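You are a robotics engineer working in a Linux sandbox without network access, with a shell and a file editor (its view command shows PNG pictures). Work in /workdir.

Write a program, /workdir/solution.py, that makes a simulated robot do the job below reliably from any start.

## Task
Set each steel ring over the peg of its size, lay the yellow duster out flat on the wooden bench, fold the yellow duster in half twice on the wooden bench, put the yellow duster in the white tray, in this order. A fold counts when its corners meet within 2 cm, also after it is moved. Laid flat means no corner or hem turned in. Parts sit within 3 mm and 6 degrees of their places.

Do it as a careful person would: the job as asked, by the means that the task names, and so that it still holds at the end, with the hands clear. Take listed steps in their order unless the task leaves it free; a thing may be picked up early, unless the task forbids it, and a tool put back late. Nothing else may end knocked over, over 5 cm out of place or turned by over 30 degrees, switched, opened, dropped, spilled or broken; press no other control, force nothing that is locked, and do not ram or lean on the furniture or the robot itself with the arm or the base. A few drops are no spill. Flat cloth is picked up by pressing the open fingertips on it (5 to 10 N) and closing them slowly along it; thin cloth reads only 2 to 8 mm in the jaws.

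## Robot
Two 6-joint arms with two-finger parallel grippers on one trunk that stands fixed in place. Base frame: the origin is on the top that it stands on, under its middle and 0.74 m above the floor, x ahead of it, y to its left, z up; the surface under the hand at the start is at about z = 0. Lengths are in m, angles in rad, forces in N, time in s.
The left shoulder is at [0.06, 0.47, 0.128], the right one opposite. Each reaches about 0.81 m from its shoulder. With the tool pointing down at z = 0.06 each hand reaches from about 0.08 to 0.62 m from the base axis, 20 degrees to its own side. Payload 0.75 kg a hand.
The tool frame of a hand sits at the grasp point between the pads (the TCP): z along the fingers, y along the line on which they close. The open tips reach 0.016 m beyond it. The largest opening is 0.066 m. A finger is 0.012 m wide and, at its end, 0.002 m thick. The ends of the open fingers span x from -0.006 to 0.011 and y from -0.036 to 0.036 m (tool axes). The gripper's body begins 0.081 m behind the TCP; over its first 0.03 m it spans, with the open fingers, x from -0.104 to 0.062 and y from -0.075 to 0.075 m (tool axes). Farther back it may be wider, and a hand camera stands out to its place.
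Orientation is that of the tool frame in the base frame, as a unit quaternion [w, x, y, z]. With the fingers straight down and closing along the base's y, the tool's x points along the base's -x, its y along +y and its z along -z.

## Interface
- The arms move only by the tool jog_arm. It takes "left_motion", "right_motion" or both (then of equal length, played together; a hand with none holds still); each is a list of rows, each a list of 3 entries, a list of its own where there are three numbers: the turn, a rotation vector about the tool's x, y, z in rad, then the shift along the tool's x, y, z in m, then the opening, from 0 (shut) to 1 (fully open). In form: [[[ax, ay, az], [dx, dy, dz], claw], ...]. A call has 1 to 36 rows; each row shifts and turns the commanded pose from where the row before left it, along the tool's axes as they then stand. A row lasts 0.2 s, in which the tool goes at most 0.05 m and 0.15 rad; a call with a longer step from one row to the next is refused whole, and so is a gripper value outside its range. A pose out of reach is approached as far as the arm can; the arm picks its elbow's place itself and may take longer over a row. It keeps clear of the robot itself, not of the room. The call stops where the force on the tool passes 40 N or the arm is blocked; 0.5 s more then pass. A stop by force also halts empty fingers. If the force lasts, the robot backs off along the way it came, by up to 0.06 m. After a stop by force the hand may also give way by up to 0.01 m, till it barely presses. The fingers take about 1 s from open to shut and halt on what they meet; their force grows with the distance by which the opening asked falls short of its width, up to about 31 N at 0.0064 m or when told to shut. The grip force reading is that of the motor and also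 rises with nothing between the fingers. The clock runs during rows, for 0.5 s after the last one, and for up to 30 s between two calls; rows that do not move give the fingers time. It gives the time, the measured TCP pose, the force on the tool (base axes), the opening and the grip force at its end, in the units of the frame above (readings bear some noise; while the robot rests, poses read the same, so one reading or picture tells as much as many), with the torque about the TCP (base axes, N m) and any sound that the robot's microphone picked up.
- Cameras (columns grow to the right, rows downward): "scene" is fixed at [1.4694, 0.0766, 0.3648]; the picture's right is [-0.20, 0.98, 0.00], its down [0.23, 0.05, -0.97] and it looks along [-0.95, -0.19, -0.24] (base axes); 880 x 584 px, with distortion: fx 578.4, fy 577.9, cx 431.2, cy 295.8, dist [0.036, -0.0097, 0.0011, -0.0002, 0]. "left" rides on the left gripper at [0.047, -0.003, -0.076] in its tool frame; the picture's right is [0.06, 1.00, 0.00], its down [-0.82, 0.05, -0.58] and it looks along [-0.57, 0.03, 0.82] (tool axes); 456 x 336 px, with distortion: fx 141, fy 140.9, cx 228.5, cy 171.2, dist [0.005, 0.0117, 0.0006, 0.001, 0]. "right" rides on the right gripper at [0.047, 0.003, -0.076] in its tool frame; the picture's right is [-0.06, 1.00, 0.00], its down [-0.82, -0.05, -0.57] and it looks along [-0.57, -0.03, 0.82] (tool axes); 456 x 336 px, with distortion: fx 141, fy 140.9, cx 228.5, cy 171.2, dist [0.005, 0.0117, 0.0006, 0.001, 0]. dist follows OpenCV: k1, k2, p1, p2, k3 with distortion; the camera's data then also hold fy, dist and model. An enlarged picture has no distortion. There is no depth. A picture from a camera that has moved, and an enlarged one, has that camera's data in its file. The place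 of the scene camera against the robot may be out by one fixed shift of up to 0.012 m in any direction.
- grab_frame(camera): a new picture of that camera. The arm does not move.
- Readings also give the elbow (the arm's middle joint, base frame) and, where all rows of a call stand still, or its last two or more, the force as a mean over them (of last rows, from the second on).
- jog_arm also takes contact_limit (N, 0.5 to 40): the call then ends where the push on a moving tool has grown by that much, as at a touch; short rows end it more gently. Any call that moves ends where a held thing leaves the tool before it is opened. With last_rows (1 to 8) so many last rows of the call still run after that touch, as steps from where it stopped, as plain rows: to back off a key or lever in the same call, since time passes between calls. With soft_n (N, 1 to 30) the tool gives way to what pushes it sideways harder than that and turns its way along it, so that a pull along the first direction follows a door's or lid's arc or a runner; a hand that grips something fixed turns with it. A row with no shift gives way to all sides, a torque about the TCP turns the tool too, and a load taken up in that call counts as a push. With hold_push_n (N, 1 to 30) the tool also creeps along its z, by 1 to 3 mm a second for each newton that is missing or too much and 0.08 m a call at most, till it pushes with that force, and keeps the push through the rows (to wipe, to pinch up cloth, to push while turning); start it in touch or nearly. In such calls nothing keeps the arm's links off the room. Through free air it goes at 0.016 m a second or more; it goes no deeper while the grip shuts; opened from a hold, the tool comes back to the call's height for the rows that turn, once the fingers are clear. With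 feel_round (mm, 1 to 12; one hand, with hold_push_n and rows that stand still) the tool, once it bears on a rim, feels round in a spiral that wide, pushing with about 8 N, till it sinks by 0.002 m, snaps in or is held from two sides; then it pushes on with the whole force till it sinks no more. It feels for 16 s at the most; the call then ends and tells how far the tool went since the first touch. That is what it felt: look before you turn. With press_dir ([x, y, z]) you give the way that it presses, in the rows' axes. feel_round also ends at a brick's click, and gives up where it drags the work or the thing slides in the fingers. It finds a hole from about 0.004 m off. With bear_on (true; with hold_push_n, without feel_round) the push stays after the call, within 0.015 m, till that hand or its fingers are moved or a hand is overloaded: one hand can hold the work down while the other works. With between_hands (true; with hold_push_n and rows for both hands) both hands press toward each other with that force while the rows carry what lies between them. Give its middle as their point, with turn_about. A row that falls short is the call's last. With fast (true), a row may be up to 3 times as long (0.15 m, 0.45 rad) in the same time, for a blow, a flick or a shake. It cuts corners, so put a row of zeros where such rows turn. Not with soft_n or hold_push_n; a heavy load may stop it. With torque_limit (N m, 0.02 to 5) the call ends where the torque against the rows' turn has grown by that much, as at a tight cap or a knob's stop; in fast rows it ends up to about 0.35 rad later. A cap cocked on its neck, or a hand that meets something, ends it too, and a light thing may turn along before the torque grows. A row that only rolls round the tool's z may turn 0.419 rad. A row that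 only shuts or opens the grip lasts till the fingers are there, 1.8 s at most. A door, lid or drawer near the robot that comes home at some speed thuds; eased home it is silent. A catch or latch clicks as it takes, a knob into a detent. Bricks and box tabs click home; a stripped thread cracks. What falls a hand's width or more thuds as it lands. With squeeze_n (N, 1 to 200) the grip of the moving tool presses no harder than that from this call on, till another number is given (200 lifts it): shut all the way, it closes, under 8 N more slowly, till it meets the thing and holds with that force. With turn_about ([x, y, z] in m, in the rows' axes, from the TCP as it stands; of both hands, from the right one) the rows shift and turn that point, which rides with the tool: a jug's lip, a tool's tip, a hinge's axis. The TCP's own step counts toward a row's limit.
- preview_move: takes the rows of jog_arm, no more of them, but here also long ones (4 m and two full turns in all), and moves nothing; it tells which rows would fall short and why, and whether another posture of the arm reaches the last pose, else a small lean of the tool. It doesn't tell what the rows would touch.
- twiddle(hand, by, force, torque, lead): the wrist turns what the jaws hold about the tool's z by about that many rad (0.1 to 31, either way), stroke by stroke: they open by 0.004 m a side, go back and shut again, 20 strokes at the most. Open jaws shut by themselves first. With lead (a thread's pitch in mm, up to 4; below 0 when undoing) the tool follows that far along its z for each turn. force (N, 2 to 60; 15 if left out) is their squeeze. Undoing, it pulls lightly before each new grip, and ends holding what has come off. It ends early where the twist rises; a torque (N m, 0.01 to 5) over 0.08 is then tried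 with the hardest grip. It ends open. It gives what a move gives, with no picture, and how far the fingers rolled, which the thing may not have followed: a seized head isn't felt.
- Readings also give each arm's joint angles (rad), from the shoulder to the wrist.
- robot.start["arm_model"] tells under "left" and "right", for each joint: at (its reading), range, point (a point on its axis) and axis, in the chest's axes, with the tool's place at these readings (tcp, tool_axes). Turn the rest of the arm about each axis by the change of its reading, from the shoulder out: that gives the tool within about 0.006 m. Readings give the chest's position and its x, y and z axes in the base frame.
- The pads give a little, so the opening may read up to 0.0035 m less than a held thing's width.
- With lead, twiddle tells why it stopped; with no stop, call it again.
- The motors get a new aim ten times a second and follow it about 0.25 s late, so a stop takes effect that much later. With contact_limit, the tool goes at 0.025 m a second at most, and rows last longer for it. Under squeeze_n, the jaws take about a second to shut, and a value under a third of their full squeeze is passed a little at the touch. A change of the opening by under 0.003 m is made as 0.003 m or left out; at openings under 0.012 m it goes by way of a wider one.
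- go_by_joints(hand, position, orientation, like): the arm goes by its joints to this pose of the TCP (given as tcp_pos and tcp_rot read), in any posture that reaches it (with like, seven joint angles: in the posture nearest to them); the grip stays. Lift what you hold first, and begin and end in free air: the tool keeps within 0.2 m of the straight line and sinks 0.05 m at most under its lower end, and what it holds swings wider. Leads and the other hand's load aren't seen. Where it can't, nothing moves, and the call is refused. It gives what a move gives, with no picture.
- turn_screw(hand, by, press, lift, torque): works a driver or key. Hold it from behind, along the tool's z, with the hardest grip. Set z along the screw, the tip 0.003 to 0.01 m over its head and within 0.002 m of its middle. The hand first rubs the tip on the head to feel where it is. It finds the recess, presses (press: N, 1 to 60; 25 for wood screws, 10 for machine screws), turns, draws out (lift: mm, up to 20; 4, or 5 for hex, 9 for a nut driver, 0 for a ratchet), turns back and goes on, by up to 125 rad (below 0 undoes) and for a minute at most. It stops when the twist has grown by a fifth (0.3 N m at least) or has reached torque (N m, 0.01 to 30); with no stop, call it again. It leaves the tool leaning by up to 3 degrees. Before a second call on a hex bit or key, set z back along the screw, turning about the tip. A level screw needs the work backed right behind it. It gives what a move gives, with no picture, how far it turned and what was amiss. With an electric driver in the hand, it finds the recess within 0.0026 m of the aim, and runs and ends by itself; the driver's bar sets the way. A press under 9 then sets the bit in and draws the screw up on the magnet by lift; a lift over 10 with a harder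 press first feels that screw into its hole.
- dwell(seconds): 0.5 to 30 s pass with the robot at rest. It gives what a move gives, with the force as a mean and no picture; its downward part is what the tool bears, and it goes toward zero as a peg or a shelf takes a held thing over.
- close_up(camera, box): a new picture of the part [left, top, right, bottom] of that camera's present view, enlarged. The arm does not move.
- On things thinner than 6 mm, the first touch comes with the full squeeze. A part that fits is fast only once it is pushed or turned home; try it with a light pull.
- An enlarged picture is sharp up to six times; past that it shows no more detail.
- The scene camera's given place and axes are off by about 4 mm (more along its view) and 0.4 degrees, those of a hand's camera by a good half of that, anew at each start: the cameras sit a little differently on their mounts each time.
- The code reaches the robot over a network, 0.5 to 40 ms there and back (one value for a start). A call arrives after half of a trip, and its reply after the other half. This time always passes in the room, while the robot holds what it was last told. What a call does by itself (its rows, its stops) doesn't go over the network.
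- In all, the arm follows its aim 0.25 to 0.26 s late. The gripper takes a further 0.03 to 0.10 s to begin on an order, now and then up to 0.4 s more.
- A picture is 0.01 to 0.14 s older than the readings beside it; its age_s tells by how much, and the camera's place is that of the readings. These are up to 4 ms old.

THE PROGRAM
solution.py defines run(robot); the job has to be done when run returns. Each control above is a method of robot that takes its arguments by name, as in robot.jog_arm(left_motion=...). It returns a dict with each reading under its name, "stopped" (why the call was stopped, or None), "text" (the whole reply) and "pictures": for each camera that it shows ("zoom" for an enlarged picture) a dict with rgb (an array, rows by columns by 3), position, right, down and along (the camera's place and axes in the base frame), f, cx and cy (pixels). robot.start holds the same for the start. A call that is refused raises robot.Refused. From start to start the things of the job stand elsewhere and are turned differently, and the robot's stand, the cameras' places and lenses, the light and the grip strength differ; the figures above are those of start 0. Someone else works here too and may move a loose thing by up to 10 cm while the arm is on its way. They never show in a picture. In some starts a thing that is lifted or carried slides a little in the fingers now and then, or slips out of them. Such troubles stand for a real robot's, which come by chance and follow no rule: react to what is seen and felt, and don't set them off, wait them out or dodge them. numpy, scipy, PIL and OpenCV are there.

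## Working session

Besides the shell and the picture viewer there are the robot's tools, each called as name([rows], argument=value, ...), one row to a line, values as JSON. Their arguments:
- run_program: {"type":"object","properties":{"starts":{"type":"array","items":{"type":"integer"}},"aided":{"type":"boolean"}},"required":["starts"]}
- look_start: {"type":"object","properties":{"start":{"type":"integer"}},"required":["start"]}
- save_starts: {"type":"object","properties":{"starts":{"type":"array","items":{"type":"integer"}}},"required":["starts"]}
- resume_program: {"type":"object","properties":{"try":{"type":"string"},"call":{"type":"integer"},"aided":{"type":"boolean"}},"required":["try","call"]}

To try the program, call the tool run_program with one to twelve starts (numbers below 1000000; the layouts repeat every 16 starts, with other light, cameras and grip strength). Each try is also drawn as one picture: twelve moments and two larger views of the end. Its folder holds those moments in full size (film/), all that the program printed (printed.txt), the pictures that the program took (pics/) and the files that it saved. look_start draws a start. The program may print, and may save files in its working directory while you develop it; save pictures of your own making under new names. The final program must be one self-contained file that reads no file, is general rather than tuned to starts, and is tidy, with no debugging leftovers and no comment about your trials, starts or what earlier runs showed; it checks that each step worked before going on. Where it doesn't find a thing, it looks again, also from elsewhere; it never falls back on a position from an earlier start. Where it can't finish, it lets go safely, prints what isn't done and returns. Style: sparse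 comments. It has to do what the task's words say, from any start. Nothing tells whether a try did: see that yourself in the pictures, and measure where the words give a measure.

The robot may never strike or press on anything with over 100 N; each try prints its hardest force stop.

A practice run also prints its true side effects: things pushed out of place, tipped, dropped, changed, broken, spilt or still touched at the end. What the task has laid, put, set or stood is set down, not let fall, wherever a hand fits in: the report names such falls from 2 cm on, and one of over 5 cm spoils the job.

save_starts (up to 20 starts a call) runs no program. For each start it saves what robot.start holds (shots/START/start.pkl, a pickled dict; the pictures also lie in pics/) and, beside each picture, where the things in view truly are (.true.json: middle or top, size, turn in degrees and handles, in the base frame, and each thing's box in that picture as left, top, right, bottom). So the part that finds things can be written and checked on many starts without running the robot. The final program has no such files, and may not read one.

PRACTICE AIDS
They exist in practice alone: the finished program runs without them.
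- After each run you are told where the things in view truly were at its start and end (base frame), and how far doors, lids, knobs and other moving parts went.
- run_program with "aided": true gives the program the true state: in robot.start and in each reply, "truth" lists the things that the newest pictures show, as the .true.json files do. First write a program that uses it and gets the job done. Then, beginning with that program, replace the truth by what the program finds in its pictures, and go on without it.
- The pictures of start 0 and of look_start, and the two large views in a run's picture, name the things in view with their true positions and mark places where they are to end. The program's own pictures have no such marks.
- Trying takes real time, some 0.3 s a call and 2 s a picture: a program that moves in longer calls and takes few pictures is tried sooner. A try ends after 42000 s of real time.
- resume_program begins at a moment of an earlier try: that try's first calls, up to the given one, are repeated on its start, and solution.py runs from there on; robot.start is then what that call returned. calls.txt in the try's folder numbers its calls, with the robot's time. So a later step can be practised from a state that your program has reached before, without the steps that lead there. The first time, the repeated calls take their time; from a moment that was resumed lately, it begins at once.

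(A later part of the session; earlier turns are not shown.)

run_program(starts=[128,129,130,131,132,133,134,135,137,138,140,141], aided=true)

```text
start 128: the program ran to its end; ended at 773 s after 631 calls; force stops 0; side effects: gauge duster is still touched; picture: runs/028_start128/film.png
truly, at the start (base frame, m): eight millimetre setting ring middle [0.262, -0.141, 0.007], turned -117.0 degrees; twelve millimetre setting ring middle [0.474, -0.058, 0.007], turned 151.0 degrees; sixteen millimetre setting ring middle [0.505, -0.175, 0.017], turned 74.0 degrees; twenty millimetre setting ring middle [0.585, 0.052, 0.007], turned -152.0 degrees; twenty-four millimetre setting ring middle [0.37, -0.119, 0.017], turned 113.0 degrees; thirty millimetre setting ring middle [0.652, -0.19, 0.017], turned 75.0 degrees; yellow duster middle [0.49, 0.114, 0.019], its own corners [[0.46, 0.045, 0.001], [0.412, 0.153, 0.001], [0.454, 0.189, 0.001], [0.581, 0.144, 0.001]], 23% lying open; wooden bench top [0.335, -0.05, 0.0], turned 90.0 degrees; white tray top [0.584, 0.359, 0.003], turned 91.0 degrees; red kit board middle [0.53, -0.22, 0.008], turned 90.0 degrees; duster tray middle [0.584, 0.359, 0.011], turned 91.0 degrees; ring stand middle [0.53, -0.3, 0.027], turned 90.0 degrees; plated test bolt middle [0.48, -0.05, -0.152], turned 90.0 degrees; spacer sleeve middle [0.41, -0.055, -0.177], turned 90.0 degrees; plated test bolt middle [0.48, -0.115, -0.152], turned 90.0 degrees; spacer sleeve middle [0.41, -0.12, -0.177], turned 90.0 degrees
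truly, at the end (base frame, m): eight millimetre setting ring middle [0.663, -0.3, 0.033], turned -165.0 degrees; twelve millimetre setting ring middle [0.623, -0.299, 0.033], turned 107.0 degrees; sixteen millimetre setting ring middle [0.578, -0.3, 0.033], turned 63.0 degrees; twenty millimetre setting ring middle [0.527, -0.299, 0.033], turned 133.0 degrees; twenty-four millimetre setting ring middle [0.471, -0.3, 0.033], turned 83.0 degrees; thirty millimetre setting ring middle [0.41, -0.299, 0.033], turned 76.0 degrees; yellow duster middle [0.471, 0.241, 0.022], its own corners [[0.41, 0.17, 0.001], [0.409, 0.172, 0.001], [0.41, 0.172, 0.01], [0.424, 0.19, 0.001]], 19% lying open; wooden bench top [0.335, -0.05, 0.0], turned 90.0 degrees; white tray top [0.584, 0.359, 0.003], turned 91.0 degrees; duster tray middle [0.584, 0.359, 0.011], turned 91.0 degrees; hardened washer middle [0.48, 0.325, -0.18], turned 90.0 degrees; hardened washer middle [0.48, 0.39, -0.18], turned 90.0 degrees; blue t-shirt middle [0.338, -0.522, 0.044], its own corners (two of the hem, then the upper outer ends) [[0.33, -0.428, 0.003], [0.356, -0.532, 0.002], [0.209, -0.441, 0.012], [0.397, -0.453, 0.001]], the middle of its top edge [0.306, -0.632, 0.005], 12% lying open; bolt jig middle [0.465, 0.17, -0.177], turned 90.0 degrees; plated test nut middle [0.41, 0.395, -0.183], turned 90.0 degrees; hardened washer middle [0.48, 0.455, -0.18], turned 90.0 degrees

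start 129: the program ran to its end; ended at 650 s after 564 calls; force stops 0; side effects: none; picture: runs/028_start129/film.png
truly, at the start (base frame, m): eight millimetre setting ring middle [0.706, -0.071, 0.007], turned -20.0 degrees; twelve millimetre setting ring middle [0.714, -0.162, 0.007], turned 120.0 degrees; sixteen millimetre setting ring middle [0.546, -0.191, 0.017], turned -34.0 degrees; twenty millimetre setting ring middle [0.369, -0.235, 0.017], turned 174.0 degrees; twenty-four millimetre setting ring middle [0.433, -0.091, 0.013], turned -27.0 degrees; thirty millimetre setting ring middle [0.617, -0.052, 0.007], turned -29.0 degrees; yellow duster middle [0.513, 0.066, 0.019], its own corners [[0.511, -0.01, 0.002], [0.43, 0.081, 0.004], [0.46, 0.119, 0.001], [0.616, 0.117, 0.001]], 27% lying open; wooden bench top [0.335, -0.05, 0.0], turned 90.0 degrees; white tray top [0.585, 0.37, 0.003], turned 90.0 degrees; blue t-shirt middle [0.338, -0.522, 0.044], its own corners (two of the hem, then the upper outer ends) [[0.33, -0.428, 0.003], [0.356, -0.532, 0.002], [0.209, -0.441, 0.012], [0.397, -0.453, 0.001]], the middle of its top edge [0.306, -0.632, 0.005], 12% lying open; ring stand middle [0.53, -0.3, 0.027], turned 90.0 degrees; duster tray middle [0.585, 0.37, 0.011], turned 90.0 degrees
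truly, at the end (base frame, m): eight millimetre setting ring middle [0.663, -0.3, 0.033], turned -29.0 degrees; twelve millimetre setting ring middle [0.623, -0.3, 0.033], turned 149.0 degrees; sixteen millimetre setting ring middle [0.577, -0.3, 0.033], turned -45.0 degrees; twenty millimetre setting ring middle [0.526, -0.3, 0.033], turned 137.0 degrees; twenty-four millimetre setting ring middle [0.471, -0.3, 0.033], turned -95.0 degrees; thirty millimetre setting ring middle [0.41, -0.301, 0.033], turned -34.0 degrees; yellow duster middle [0.599, 0.369, 0.009], its own corners [[0.533, 0.294, 0.005], [0.531, 0.305, 0.019], [0.554, 0.275, 0.005], [0.547, 0.308, 0.009]], 26% lying open; wooden bench top [0.335, -0.05, 0.0], turned 90.0 degrees; white tray top [0.585, 0.37, 0.003], turned 90.0 degrees; duster tray middle [0.585, 0.37, 0.011], turned 90.0 degrees; blue t-shirt middle [0.338, -0.522, 0.044], its own corners (two of the hem, then the upper outer ends) [[0.33, -0.428, 0.003], [0.356, -0.532, 0.002], [0.209, -0.441, 0.012], [0.397, -0.453, 0.001]], the middle of its top edge [0.306, -0.632, 0.005], 12% lying open; ring stand middle [0.529, -0.3, 0.027], turned 90.0 degrees; red kit board middle [0.53, -0.22, 0.008], turned 90.0 degrees; hardened washer middle [0.48, 0.39, -0.18], turned 90.0 degrees; hardened washer middle [0.48, 0.455, -0.18], turned 90.0 degrees; plated test nut middle [0.41, 0.395, -0.183], turned 90.0 degrees

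start 130: the program ran to its end; ended at 845 s after 682 calls; force stops 0; side effects: none; picture: runs/028_start130/film.png
truly, at the start (base frame, m): eight millimetre setting ring middle [0.318, -0.146, 0.007], turned 92.0 degrees; twelve millimetre setting ring middle [0.398, -0.037, 0.007], turned 13.0 degrees; sixteen millimetre setting ring middle [0.528, -0.225, 0.017], turned 167.0 degrees; twenty millimetre setting ring middle [0.564, 0.032, 0.007], turned -179.0 degrees; twenty-four millimetre setting ring middle [0.322, -0.228, 0.007], turned 113.0 degrees; thirty millimetre setting ring middle [0.643, -0.116, 0.017], turned 28.0 degrees; yellow duster middle [0.515, 0.15, 0.019], its own corners [[0.504, 0.07, 0.001], [0.43, 0.158, 0.001], [0.437, 0.196, 0.002], [0.581, 0.164, 0.001]], 26% lying open; wooden bench top [0.335, -0.05, 0.0], turned 90.0 degrees; white tray top [0.601, 0.35, 0.003], turned 88.0 degrees; red kit board middle [0.53, -0.22, 0.008], turned 90.0 degrees; ring stand middle [0.53, -0.3, 0.027], turned 90.0 degrees; duster tray middle [0.601, 0.35, 0.011], turned 88.0 degrees
truly, at the end (base frame, m): eight millimetre setting ring middle [0.663, -0.3, 0.033], turned 60.0 degrees; twelve millimetre setting ring middle [0.622, -0.3, 0.033], turned -30.0 degrees; sixteen millimetre setting ring middle [0.577, -0.3, 0.033], turned 153.0 degrees; twenty millimetre setting ring middle [0.526, -0.3, 0.033], turned 155.0 degrees; twenty-four millimetre setting ring middle [0.471, -0.3, 0.033], turned 84.0 degrees; thirty millimetre setting ring middle [0.41, -0.3, 0.033], turned 23.0 degrees; yellow duster middle [0.299, 0.078, 0.001], its own corners [[0.148, -0.07, 0.001], [0.403, -0.009, 0.001], [0.45, 0.22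, 0.011], [0.156, 0.226, 0.007]], 97% lying open; wooden bench top [0.335, -0.05, 0.0], turned 90.0 degrees; white tray top [0.601, 0.35, 0.003], turned 88.0 degrees; blue t-shirt middle [0.338, -0.522, 0.044], its own corners (two of the hem, then the upper outer ends) [[0.33, -0.428, 0.003], [0.356, -0.532, 0.002], [0.209, -0.441, 0.012], [0.397, -0.453, 0.001]], the middle of its top edge [0.306, -0.632, 0.005], 12% lying open; ring stand middle [0.529, -0.3, 0.027], turned 90.0 degrees; red kit board middle [0.53, -0.22, 0.008], turned 90.0 degrees; duster tray middle [0.601, 0.35, 0.011], turned 88.0 degrees

start 131: the program ran to its end; ended at 611 s after 514 calls; force stops 0; side effects: none; picture: runs/028_start131/film.png
truly, at the start (base frame, m): eight millimetre setting ring middle [0.412, -0.162, 0.017], turned -169.0 degrees; twelve millimetre setting ring middle [0.309, -0.157, 0.007], turned -54.0 degrees; sixteen millimetre setting ring middle [0.501, -0.196, 0.017], turned 138.0 degrees; twenty millimetre setting ring middle [0.386, -0.215, 0.017], turned 16.0 degrees; twenty-four millimetre setting ring middle [0.61, -0.133, 0.017], turned -127.0 degrees; thirty millimetre setting ring middle [0.486, -0.066, 0.007], turned -170.0 degrees; yellow duster middle [0.55, 0.092, 0.018], its own corners [[0.541, 0.021, 0.001], [0.464, 0.101, 0.013], [0.48, 0.149, 0.008], [0.614, 0.119, 0.001]], 26% lying open; wooden bench top [0.335, -0.05, 0.0], turned 90.0 degrees; white tray top [0.603, 0.338, 0.003], turned 88.0 degrees; blue t-shirt middle [0.338, -0.522, 0.044], its own corners (two of the hem, then the upper outer ends) [[0.33, -0.428, 0.003], [0.356, -0.532, 0.002], [0.209, -0.441, 0.012], [0.397, -0.453, 0.001]], the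 middle of its top edge [0.306, -0.632, 0.005], 12% lying open; duster tray middle [0.603, 0.338, 0.011], turned 88.0 degrees; bolt jig middle [0.465, 0.17, -0.177], turned 90.0 degrees; beige kit board middle [0.395, 0.17, -0.189], turned 90.0 degrees
truly, at the end (base frame, m): eight millimetre setting ring middle [0.663, -0.3, 0.033], turned 153.0 degrees; twelve millimetre setting ring middle [0.622, -0.3, 0.033], turned -77.0 degrees; sixteen millimetre setting ring middle [0.577, -0.299, 0.033], turned 113.0 degrees; twenty millimetre setting ring middle [0.526, -0.3, 0.033], turned 19.0 degrees; twenty-four millimetre setting ring middle [0.471, -0.299, 0.033], turned -130.0 degrees; thirty millimetre setting ring middle [0.41, -0.3, 0.033], turned 172.0 degrees; yellow duster middle [0.601, 0.35, 0.008], its own corners [[0.551, 0.26, 0.011], [0.551, 0.258, 0.01], [0.543, 0.276, 0.011], [0.541, 0.278, 0.005]], 26% lying open; wooden bench top [0.335, -0.05, 0.0], turned 90.0 degrees; white tray top [0.603, 0.338, 0.003], turned 88.0 degrees; blue t-shirt middle [0.338, -0.522, 0.044], its own corners (two of the hem, then the upper outer ends) [[0.33, -0.428, 0.003], [0.356, -0.532, 0.002], [0.209, -0.441, 0.012], [0.397, -0.453, 0.001]], the middle of its top edge [0.306, -0.632, 0.005], 12% lying open; ring stand middle [0.529, -0.3, 0.027], turned 90.0 degrees; red kit board middle [0.53, -0.22, 0.008], turned 90.0 degrees; duster tray middle [0.603, 0.338, 0.011], turned 88.0 degrees

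start 132: the program ran to its end; ended at 781 s after 663 calls; force stops 0; side effects: gauge duster is still touched; picture: runs/028_start132/film.png
truly, at the start (base frame, m): eight millimetre setting ring middle [0.284, -0.188, 0.007], turned 145.0 degrees; twelve millimetre setting ring middle [0.633, -0.164, 0.017], turned 148.0 degrees; sixteen millimetre setting ring middle [0.533, -0.197, 0.017], turned -2.0 degrees; twenty millimetre setting ring middle [0.242, -0.123, 0.007], turned -78.0 degrees; twenty-four millimetre setting ring middle [0.486, -0.087, 0.013], turned 134.0 degrees; thirty millimetre setting ring middle [0.67, -0.087, 0.013], turned -87.0 degrees; yellow duster middle [0.544, 0.089, 0.016], its own corners [[0.541, 0.022, 0.002], [0.463, 0.101, 0.012], [0.469, 0.167, 0.001], [0.638, 0.136, 0.001]], 29% lying open; wooden bench top [0.335, -0.05, 0.0], turned 90.0 degrees; white tray top [0.597, 0.349, 0.003], turned 88.0 degrees; blue t-shirt middle [0.338, -0.522, 0.044], its own corners (two of the hem, then the upper outer ends) [[0.33, -0.428, 0.003], [0.356, -0.532, 0.002], [0.209, -0.441, 0.012], [0.397, -0.453, 0.001]], the middle of its top edge [0.306, -0.632, 0.005], 12% lying open; ring stand middle [0.53, -0.3, 0.027], turned 90.0 degrees; duster tray middle [0.597, 0.349, 0.011], turned 88.0 degrees
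truly, at the end (base frame, m): eight millimetre setting ring middle [0.663, -0.3, 0.033], turned 106.0 degrees; twelve millimetre setting ring middle [0.622, -0.3, 0.033], turned 152.0 degrees; sixteen millimetre setting ring middle [0.577, -0.3, 0.033], turned -22.0 degrees; twenty millimetre setting ring middle [0.526, -0.3, 0.033], turned -118.0 degrees; twenty-four millimetre setting ring middle [0.471, -0.3, 0.033], turned 60.0 degrees; thirty millimetre setting ring middle [0.41, -0.3, 0.033], turned -124.0 degrees; yellow duster middle [0.602, 0.351, 0.011], its own corners [[0.555, 0.293, 0.026], [0.557, 0.297, 0.025], [0.543, 0.276, 0.018], [0.559, 0.298, 0.026]], 22% lying open; wooden bench top [0.335, -0.05, 0.0], turned 90.0 degrees; white tray top [0.597, 0.349, 0.003], turned 88.0 degrees; duster tray middle [0.597, 0.349, 0.011], turned 88.0 degrees; hardened washer middle [0.48, 0.325, -0.18], turned 90.0 degrees; hardened washer middle [0.48, 0.39, -0.18], turned 90.0 degrees; bolt jig middle [0.465, 0.17, -0.177], turned 90.0 degrees; hardened washer middle [0.48, 0.455, -0.18], turned 90.0 degrees; blue t-shirt middle [0.338, -0.522, 0.044], its own corners (two of the hem, then the upper outer ends) [[0.33, -0.428, 0.003], [0.356, -0.532, 0.002], [0.209, -0.441, 0.012], [0.397, -0.453, 0.001]], the middle of its top edge [0.306, -0.632, 0.005], 12% lying open; beige kit board middle [0.395, 0.17, -0.189], turned 90.0 degrees

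start 133: the program ran to its end; ended at 584 s after 495 calls; force stops 0; side effects: none; picture: runs/028_start133/film.png
truly, at the start (base frame, m): eight millimetre setting ring middle [0.354, -0.206, 0.012], turned -87.0 degrees; twelve millimetre setting ring middle [0.697, -0.095, 0.013], turned -168.0 degrees; sixteen millimetre setting ring middle [0.492, -0.226, 0.017], turned -1.0 degrees; twenty millimetre setting ring middle [0.432, -0.047, 0.007], turned 108.0 degrees; twenty-four millimetre setting ring middle [0.424, -0.149, 0.017], turned -120.0 degrees; thirty millimetre setting ring middle [0.626, -0.216, 0.017], turned -20.0 degrees; yellow duster middle [0.566, 0.126, 0.018], its own corners [[0.563, 0.046, 0.001], [0.479, 0.121, 0.001], [0.493, 0.181, 0.001], [0.649, 0.192, 0.001]], 28% lying open; wooden bench top [0.335, -0.05, 0.0], turned 90.0 degrees; white tray top [0.591, 0.347, 0.003], turned 87.0 degrees; red kit board middle [0.53, -0.22, 0.008], turned 90.0 degrees; ring stand middle [0.53, -0.3, 0.027], turned 90.0 degrees; duster tray middle [0.591, 0.347, 0.011], turned 87.0 degrees
truly, at the end (base frame, m): eight millimetre setting ring middle [0.664, -0.299, 0.033], turned 150.0 degrees; twelve millimetre setting ring middle [0.624, -0.299, 0.033], turned 153.0 degrees; sixteen millimetre setting ring middle [0.579, -0.299, 0.033], turned -16.0 degrees; twenty millimetre setting ring middle [0.528, -0.299, 0.033], turned 78.0 degrees; twenty-four millimetre setting ring middle [0.473, -0.299, 0.033], turned -138.0 degrees; thirty millimetre setting ring middle [0.411, -0.299, 0.033], turned -18.0 degrees; yellow duster middle [0.604, 0.341, 0.007], its own corners [[0.534, 0.255, 0.005], [0.534, 0.267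, 0.01], [0.535, 0.283, 0.005], [0.531, 0.284, 0.011]], 27% lying open; wooden bench top [0.335, -0.05, 0.0], turned 90.0 degrees; white tray top [0.591, 0.347, 0.003], turned 87.0 degrees; duster tray middle [0.591, 0.347, 0.011], turned 87.0 degrees; blue t-shirt middle [0.338, -0.522, 0.044], its own corners (two of the hem, then the upper outer ends) [[0.33, -0.428, 0.003], [0.356, -0.532, 0.002], [0.209, -0.441, 0.012], [0.397, -0.453, 0.001]], the middle of its top edge [0.306, -0.632, 0.005], 12% lying open; ring stand middle [0.53, -0.299, 0.027], turned 90.0 degrees; red kit board middle [0.53, -0.22, 0.008], turned 90.0 degrees; plated test nut middle [0.41, 0.395, -0.183], turned 90.0 degrees

start 134: the program ran to its end; ended at 592 s after 498 calls; force stops 0; side effects: none; picture: runs/028_start134/film.png
truly, at the start (base frame, m): eight millimetre setting ring middle [0.467, -0.078, 0.007], turned -161.0 degrees; twelve millimetre setting ring middle [0.404, -0.193, 0.017], turned 119.0 degrees; sixteen millimetre setting ring middle [0.515, -0.215, 0.017], turned -84.0 degrees; twenty millimetre setting ring middle [0.323, -0.266, 0.007], turned -115.0 degrees; twenty-four millimetre setting ring middle [0.355, -0.115, 0.014], turned -1.0 degrees; thirty millimetre setting ring middle [0.676, -0.068, 0.007], turned 132.0 degrees; yellow duster middle [0.585, 0.099, 0.018], its own corners [[0.582, 0.039, 0.001], [0.505, 0.114, 0.023], [0.518, 0.163, 0.001], [0.648, 0.106, 0.003]], 23% lying open; wooden bench top [0.335, -0.05, 0.0], turned 90.0 degrees; white tray top [0.593, 0.353, 0.003], turned 89.0 degrees; red kit board middle [0.53, -0.22, 0.008], turned 90.0 degrees; duster tray middle [0.593, 0.353, 0.011], turned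 89.0 degrees; ring stand middle [0.53, -0.3, 0.027], turned 90.0 degrees; beige kit board middle [0.395, 0.17, -0.189], turned 90.0 degrees
truly, at the end (base frame, m): eight millimetre setting ring middle [0.664, -0.3, 0.033], turned 155.0 degrees; twelve millimetre setting ring middle [0.623, -0.3, 0.033], turned 106.0 degrees; sixteen millimetre setting ring middle [0.578, -0.3, 0.033], turned -95.0 degrees; twenty millimetre setting ring middle [0.528, -0.3, 0.033], turned -123.0 degrees; twenty-four millimetre setting ring middle [0.471, -0.3, 0.033], turned 21.0 degrees; thirty millimetre setting ring middle [0.41, -0.3, 0.033], turned 114.0 degrees; yellow duster middle [0.597, 0.353, 0.007], its own corners [[0.522, 0.275, 0.014], [0.528, 0.27, 0.01], [0.532, 0.288, 0.005], [0.535, 0.294, 0.005]], 28% lying open; wooden bench top [0.335, -0.05, 0.0], turned 90.0 degrees; white tray top [0.593, 0.353, 0.003], turned 89.0 degrees; duster tray middle [0.593, 0.353, 0.011], turned 89.0 degrees; blue t-shirt middle [0.338, -0.522, 0.044], its own corners (two of the hem, then the upper outer ends) [[0.33, -0.428, 0.003], [0.356, -0.532, 0.002], [0.209, -0.441, 0.012], [0.397, -0.453, 0.001]], the middle of its top edge [0.306, -0.632, 0.005], 12% lying open; ring stand middle [0.53, -0.3, 0.027], turned 90.0 degrees; red kit board middle [0.53, -0.22, 0.008], turned 90.0 degrees

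start 135: the program ran to its end; ended at 479 s after 401 calls; force stops 0; side effects: none; picture: runs/028_start135/film.png
truly, at the start (base frame, m): eight millimetre setting ring middle [0.464, -0.198, 0.017], turned -150.0 degrees; twelve millimetre setting ring middle [0.688, -0.231, 0.017], turned -68.0 degrees; sixteen millimetre setting ring middle [0.542, -0.191, 0.017], turned -29.0 degrees; twenty millimetre setting ring middle [0.38, -0.135, 0.017], turned -128.0 degrees; twenty-four millimetre setting ring middle [0.466, -0.077, 0.007], turned 33.0 degrees; thirty millimetre setting ring middle [0.664, -0.139, 0.017], turned -76.0 degrees; yellow duster middle [0.492, 0.07, 0.018], its own corners [[0.483, -0.016, 0.001], [0.403, 0.088, 0.002], [0.43, 0.113, 0.012], [0.552, 0.102, 0.003]], 24% lying open; wooden bench top [0.335, -0.05, 0.0], turned 90.0 degrees; white tray top [0.593, 0.354, 0.003], turned 88.0 degrees; blue t-shirt middle [0.338, -0.522, 0.044], its own corners (two of the hem, then the upper outer ends) [[0.33, -0.428, 0.003], [0.356, -0.532, 0.002], [0.209, -0.441, 0.012], [0.397, -0.453, 0.001]], the middle of its top edge [0.306, -0.632, 0.005], 12% lying open; duster tray middle [0.593, 0.354, 0.011], turned 88.0 degrees; beige kit board middle [0.395, 0.17, -0.189], turned 90.0 degrees; ring stand middle [0.53, -0.3, 0.027], turned 90.0 degrees
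truly, at the end (base frame, m): eight millimetre setting ring middle [0.663, -0.3, 0.033], turned -164.0 degrees; twelve millimetre setting ring middle [0.622, -0.3, 0.033], turned -73.0 degrees; sixteen millimetre setting ring middle [0.578, -0.3, 0.033], turned -40.0 degrees; twenty millimetre setting ring middle [0.526, -0.299, 0.033], turned -155.0 degrees; twenty-four millimetre setting ring middle [0.471, -0.299, 0.033], turned -9.0 degrees; thirty millimetre setting ring middle [0.41, -0.3, 0.033], turned -79.0 degrees; yellow duster middle [0.606, 0.346, 0.008], its own corners [[0.544, 0.259, 0.006], [0.549, 0.275, 0.007], [0.548, 0.274, 0.005], [0.542, 0.263, 0.015]], 27% lying open; wooden bench top [0.335, -0.05, 0.0], turned 90.0 degrees; white tray top [0.593, 0.354, 0.003], turned 88.0 degrees; blue t-shirt middle [0.338, -0.522, 0.044], its own corners (two of the hem, then the upper outer ends) [[0.33, -0.428, 0.003], [0.356, -0.532, 0.002], [0.209, -0.441, 0.012], [0.397, -0.453, 0.001]], the middle of its top edge [0.306, -0.632, 0.005], 12% lying open; ring stand middle [0.529, -0.3, 0.027], turned 90.0 degrees; red kit board middle [0.53, -0.22, 0.008], turned 90.0 degrees; duster tray middle [0.593, 0.354, 0.011], turned 88.0 degrees

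start 137: the program ran to its end; ended at 913 s after 820 calls; force stops 0; side effects: gauge duster is still touched; picture: runs/028_start137/film.png
truly, at the start (base frame, m): eight millimetre setting ring middle [0.493, 0.039, 0.007], turned -57.0 degrees; twelve millimetre setting ring middle [0.39, 0.089, 0.007], turned -12.0 degrees; sixteen millimetre setting ring middle [0.496, -0.118, 0.017], turned 165.0 degrees; twenty millimetre setting ring middle [0.261, -0.034, 0.007], turned 90.0 degrees; twenty-four millimetre setting ring middle [0.346, -0.029, 0.013], turned -42.0 degrees; thirty millimetre setting ring middle [0.648, 0.038, 0.007], turned 31.0 degrees; yellow duster middle [0.5, 0.184, 0.018], its own corners [[0.486, 0.109, 0.001], [0.41, 0.197, 0.001], [0.433, 0.237, 0.003], [0.566, 0.216, 0.003]], 27% lying open; wooden bench top [0.335, 0.05, 0.0], turned 90.0 degrees; white tray top [0.597, 0.468, 0.003], turned 91.0 degrees; blue t-shirt middle [0.338, -0.422, 0.044], its own corners (two of the hem, then the upper outer ends) [[0.33, -0.328, 0.003], [0.356, -0.432, 0.002], [0.209, -0.341, 0.012], [0.397, -0.353, 0.001]], the middle of its top edge [0.306, -0.532, 0.005], 12% lying open; ring stand middle [0.53, -0.2, 0.027], turned 90.0 degrees; red kit board middle [0.53, -0.12, 0.008], turned 90.0 degrees; duster tray middle [0.597, 0.468, 0.011], turned 91.0 degrees
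truly, at the end (base frame, m): eight millimetre setting ring middle [0.664, -0.199, 0.033], turned -82.0 degrees; twelve millimetre setting ring middle [0.63, -0.195, 0.043], turned -51.0 degrees; sixteen millimetre setting ring middle [0.578, -0.2, 0.033], turned 160.0 degrees; twenty millimetre setting ring middle [0.528, -0.199, 0.033], turned 61.0 degrees; twenty-four millimetre setting ring middle [0.472, -0.199, 0.033], turned -14.0 degrees; thirty millimetre setting ring middle [0.411, -0.199, 0.033], turned -27.0 degrees; yellow duster middle [0.352, 0.11, 0.037], its own corners [[0.286, 0.008, 0.008], [0.291, 0.146, 0.127], [0.302, 0.152, 0.113], [0.29, 0.014, 0.006]], 26% lying open; wooden bench top [0.335, 0.05, 0.0], turned 90.0 degrees; white tray top [0.597, 0.468, 0.003], turned 91.0 degrees; blue t-shirt middle [0.338, -0.422, 0.044], its own corners (two of the hem, then the upper outer ends) [[0.33, -0.328, 0.003], [0.356, -0.432, 0.002], [0.209, -0.341, 0.012], [0.397, -0.353, 0.001]], the middle of its top edge [0.306, -0.532, 0.005], 12% lying open; ring stand middle [0.531, -0.199, 0.027], turned 90.0 degrees; red kit board middle [0.53, -0.12, 0.008], turned 90.0 degrees; beige kit board middle [0.395, 0.27, -0.189], turned 90.0 degrees; grey kit board middle [0.088, 0.27, -0.189], turned 90.0 degrees; duster tray middle [0.597, 0.468, 0.011], turned 91.0 degrees

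start 138: the program ran to its end; ended at 632 s after 521 calls; force stops 0; side effects: none; picture: runs/028_start138/film.png
truly, at the start (base frame, m): eight millimetre setting ring middle [0.617, -0.219, 0.017], turned 170.0 degrees; twelve millimetre setting ring middle [0.701, -0.162, 0.015], turned -145.0 degrees; sixteen millimetre setting ring middle [0.492, -0.186, 0.017], turned 7.0 degrees; twenty millimetre setting ring middle [0.33, -0.255, 0.007], turned -155.0 degrees; twenty-four millimetre setting ring middle [0.42, -0.088, 0.013], turned -69.0 degrees; thirty millimetre setting ring middle [0.563, -0.113, 0.017], turned 1.0 degrees; yellow duster middle [0.546, 0.135, 0.018], its own corners [[0.55, 0.054, 0.001], [0.462, 0.134, 0.005], [0.462, 0.184, 0.001], [0.656, 0.185, 0.001]], 28% lying open; wooden bench top [0.335, -0.05, 0.0], turned 90.0 degrees; white tray top [0.594, 0.389, 0.003], turned 91.0 degrees; blue t-shirt middle [0.338, -0.522, 0.044], its own corners (two of the hem, then the upper outer ends) [[0.33, -0.428, 0.003], [0.356, -0.532, 0.002], [0.209, -0.441, 0.012], [0.397, -0.453, 0.001]], the middle of its top edge [0.306, -0.632, 0.005], 12% lying open; duster tray middle [0.594, 0.389, 0.011], turned 91.0 degrees
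truly, at the end (base frame, m): eight millimetre setting ring middle [0.665, -0.3, 0.033], turned 159.0 degrees; twelve millimetre setting ring middle [0.623, -0.3, 0.033], turned -119.0 degrees; sixteen millimetre setting ring middle [0.578, -0.299, 0.033], turned -10.0 degrees; twenty millimetre setting ring middle [0.527, -0.299, 0.033], turned -165.0 degrees; twenty-four millimetre setting ring middle [0.472, -0.3, 0.033], turned -133.0 degrees; thirty millimetre setting ring middle [0.411, -0.3, 0.033], turned -8.0 degrees; yellow duster middle [0.606, 0.399, 0.008], its own corners [[0.551, 0.314, 0.012], [0.55, 0.316, 0.011], [0.553, 0.319, 0.015], [0.554, 0.314, 0.012]], 24% lying open; wooden bench top [0.335, -0.05, 0.0], turned 90.0 degrees; white tray top [0.594, 0.389, 0.003], turned 91.0 degrees; duster tray middle [0.594, 0.389, 0.011], turned 91.0 degrees; blue t-shirt middle [0.338, -0.522, 0.044], its own corners (two of the hem, then the upper outer ends) [[0.33, -0.428, 0.003], [0.356, -0.532, 0.002], [0.209, -0.441, 0.012], [0.397, -0.453, 0.001]], the middle of its top edge [0.306, -0.632, 0.005], 12% lying open; ring stand middle [0.53, -0.3, 0.027], turned 90.0 degrees; red kit board middle [0.53, -0.22, 0.008], turned 90.0 degrees

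start 140: the program ran to its end; ended at 629 s after 536 calls; force stops 0; side effects: none; picture: runs/028_start140/film.png
truly, at the start (base frame, m): eight millimetre setting ring middle [0.429, -0.027, 0.007], turned -119.0 degrees; twelve millimetre setting ring middle [0.63, 0.045, 0.007], turned 92.0 degrees; sixteen millimetre setting ring middle [0.521, -0.179, 0.017], turned 82.0 degrees; twenty millimetre setting ring middle [0.585, -0.12, 0.017], turned -15.0 degrees; twenty-four millimetre setting ring middle [0.344, -0.142, 0.012], turned -121.0 degrees; thirty millimetre setting ring middle [0.672, -0.122, 0.017], turned 50.0 degrees; yellow duster middle [0.523, 0.072, 0.019], its own corners [[0.488, -0.007, 0.001], [0.443, 0.093, 0.001], [0.465, 0.134, 0.001], [0.634, 0.114, 0.001]], 26% lying open; wooden bench top [0.335, -0.05, 0.0], turned 90.0 degrees; white tray top [0.599, 0.339, 0.003], turned 82.0 degrees; blue t-shirt middle [0.338, -0.522, 0.044], its own corners (two of the hem, then the upper outer ends) [[0.33, -0.428, 0.003], [0.356, -0.532, 0.002], [0.209, -0.441, 0.012], [0.397, -0.453, 0.001]], the middle of its top edge [0.306, -0.632, 0.005], 12% lying open; ring stand middle [0.53, -0.3, 0.027], turned 90.0 degrees
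truly, at the end (base frame, m): eight millimetre setting ring middle [0.663, -0.3, 0.033], turned -164.0 degrees; twelve millimetre setting ring middle [0.622, -0.3, 0.033], turned 17.0 degrees; sixteen millimetre setting ring middle [0.577, -0.299, 0.033], turned 64.0 degrees; twenty millimetre setting ring middle [0.527, -0.299, 0.033], turned -25.0 degrees; twenty-four millimetre setting ring middle [0.471, -0.299, 0.033], turned -107.0 degrees; thirty millimetre setting ring middle [0.41, -0.299, 0.033], turned 47.0 degrees; yellow duster middle [0.622, 0.34, 0.009], its own corners [[0.549, 0.28, 0.008], [0.565, 0.269, 0.014], [0.558, 0.253, 0.005], [0.547, 0.283, 0.008]], 26% lying open; wooden bench top [0.335, -0.05, 0.0], turned 90.0 degrees; white tray top [0.599, 0.339, 0.003], turned 82.0 degrees; duster tray middle [0.599, 0.339, 0.011], turned 82.0 degrees; blue t-shirt middle [0.338, -0.522, 0.044], its own corners (two of the hem, then the upper outer ends) [[0.33, -0.428, 0.003], [0.356, -0.532, 0.002], [0.209, -0.441, 0.012], [0.397, -0.453, 0.001]], the middle of its top edge [0.306, -0.632, 0.005], 12% lying open; ring stand middle [0.529, -0.3, 0.027], turned 90.0 degrees; red kit board middle [0.53, -0.22, 0.008], turned 90.0 degrees

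start 141: the program ran to its end; ended at 603 s after 506 calls; force stops 0; side effects: none; picture: runs/028_start141/film.png
truly, at the start (base frame, m): eight millimetre setting ring middle [0.417, 0.012, 0.007], turned 128.0 degrees; twelve millimetre setting ring middle [0.721, -0.246, 0.007], turned -90.0 degrees; sixteen millimetre setting ring middle [0.533, -0.176, 0.017], turned 77.0 degrees; twenty millimetre setting ring middle [0.494, -0.094, 0.014], turned -52.0 degrees; twenty-four millimetre setting ring middle [0.385, -0.172, 0.017], turned -85.0 degrees; thirty millimetre setting ring middle [0.698, -0.084, 0.012], turned 14.0 degrees; yellow duster middle [0.528, 0.116, 0.02], its own corners [[0.525, 0.03, 0.001], [0.444, 0.125, 0.007], [0.457, 0.183, 0.001], [0.647, 0.145, 0.001]], 28% lying open; wooden bench top [0.335, -0.05, 0.0], turned 90.0 degrees; white tray top [0.608, 0.392, 0.003], turned 93.0 degrees; blue t-shirt middle [0.338, -0.522, 0.044], its own corners (two of the hem, then the upper outer ends) [[0.33, -0.428, 0.003], [0.356, -0.532, 0.002], [0.209, -0.441, 0.012], [0.397, -0.453, 0.001]], the middle of its top edge [0.306, -0.632, 0.005], 12% lying open; duster tray middle [0.608, 0.392, 0.011], turned 93.0 degrees; ring stand middle [0.53, -0.3, 0.027], turned 90.0 degrees
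truly, at the end (base frame, m): eight millimetre setting ring middle [0.663, -0.3, 0.033], turned 106.0 degrees; twelve millimetre setting ring middle [0.623, -0.3, 0.033], turned -91.0 degrees; sixteen millimetre setting ring middle [0.577, -0.3, 0.033], turned 63.0 degrees; twenty millimetre setting ring middle [0.526, -0.3, 0.033], turned -115.0 degrees; twenty-four millimetre setting ring middle [0.471, -0.301, 0.033], turned -100.0 degrees; thirty millimetre setting ring middle [0.41, -0.3, 0.033], turned 8.0 degrees; yellow duster middle [0.606, 0.392, 0.007], its own corners [[0.558, 0.317, 0.005], [0.556, 0.323, 0.005], [0.54, 0.309, 0.009], [0.539, 0.304, 0.005]], 28% lying open; wooden bench top [0.335, -0.05, 0.0], turned 90.0 degrees; white tray top [0.608, 0.392, 0.003], turned 93.0 degrees; duster tray middle [0.608, 0.392, 0.011], turned 93.0 degrees; blue t-shirt middle [0.338, -0.522, 0.044], its own corners (two of the hem, then the upper outer ends) [[0.33, -0.428, 0.003], [0.356, -0.532, 0.002], [0.209, -0.441, 0.012], [0.397, -0.453, 0.001]], the middle of its top edge [0.306, -0.632, 0.005], 12% lying open; ring stand middle [0.529, -0.3, 0.027], turned 90.0 degrees; red kit board middle [0.53, -0.22, 0.008], turned 90.0 degrees
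```

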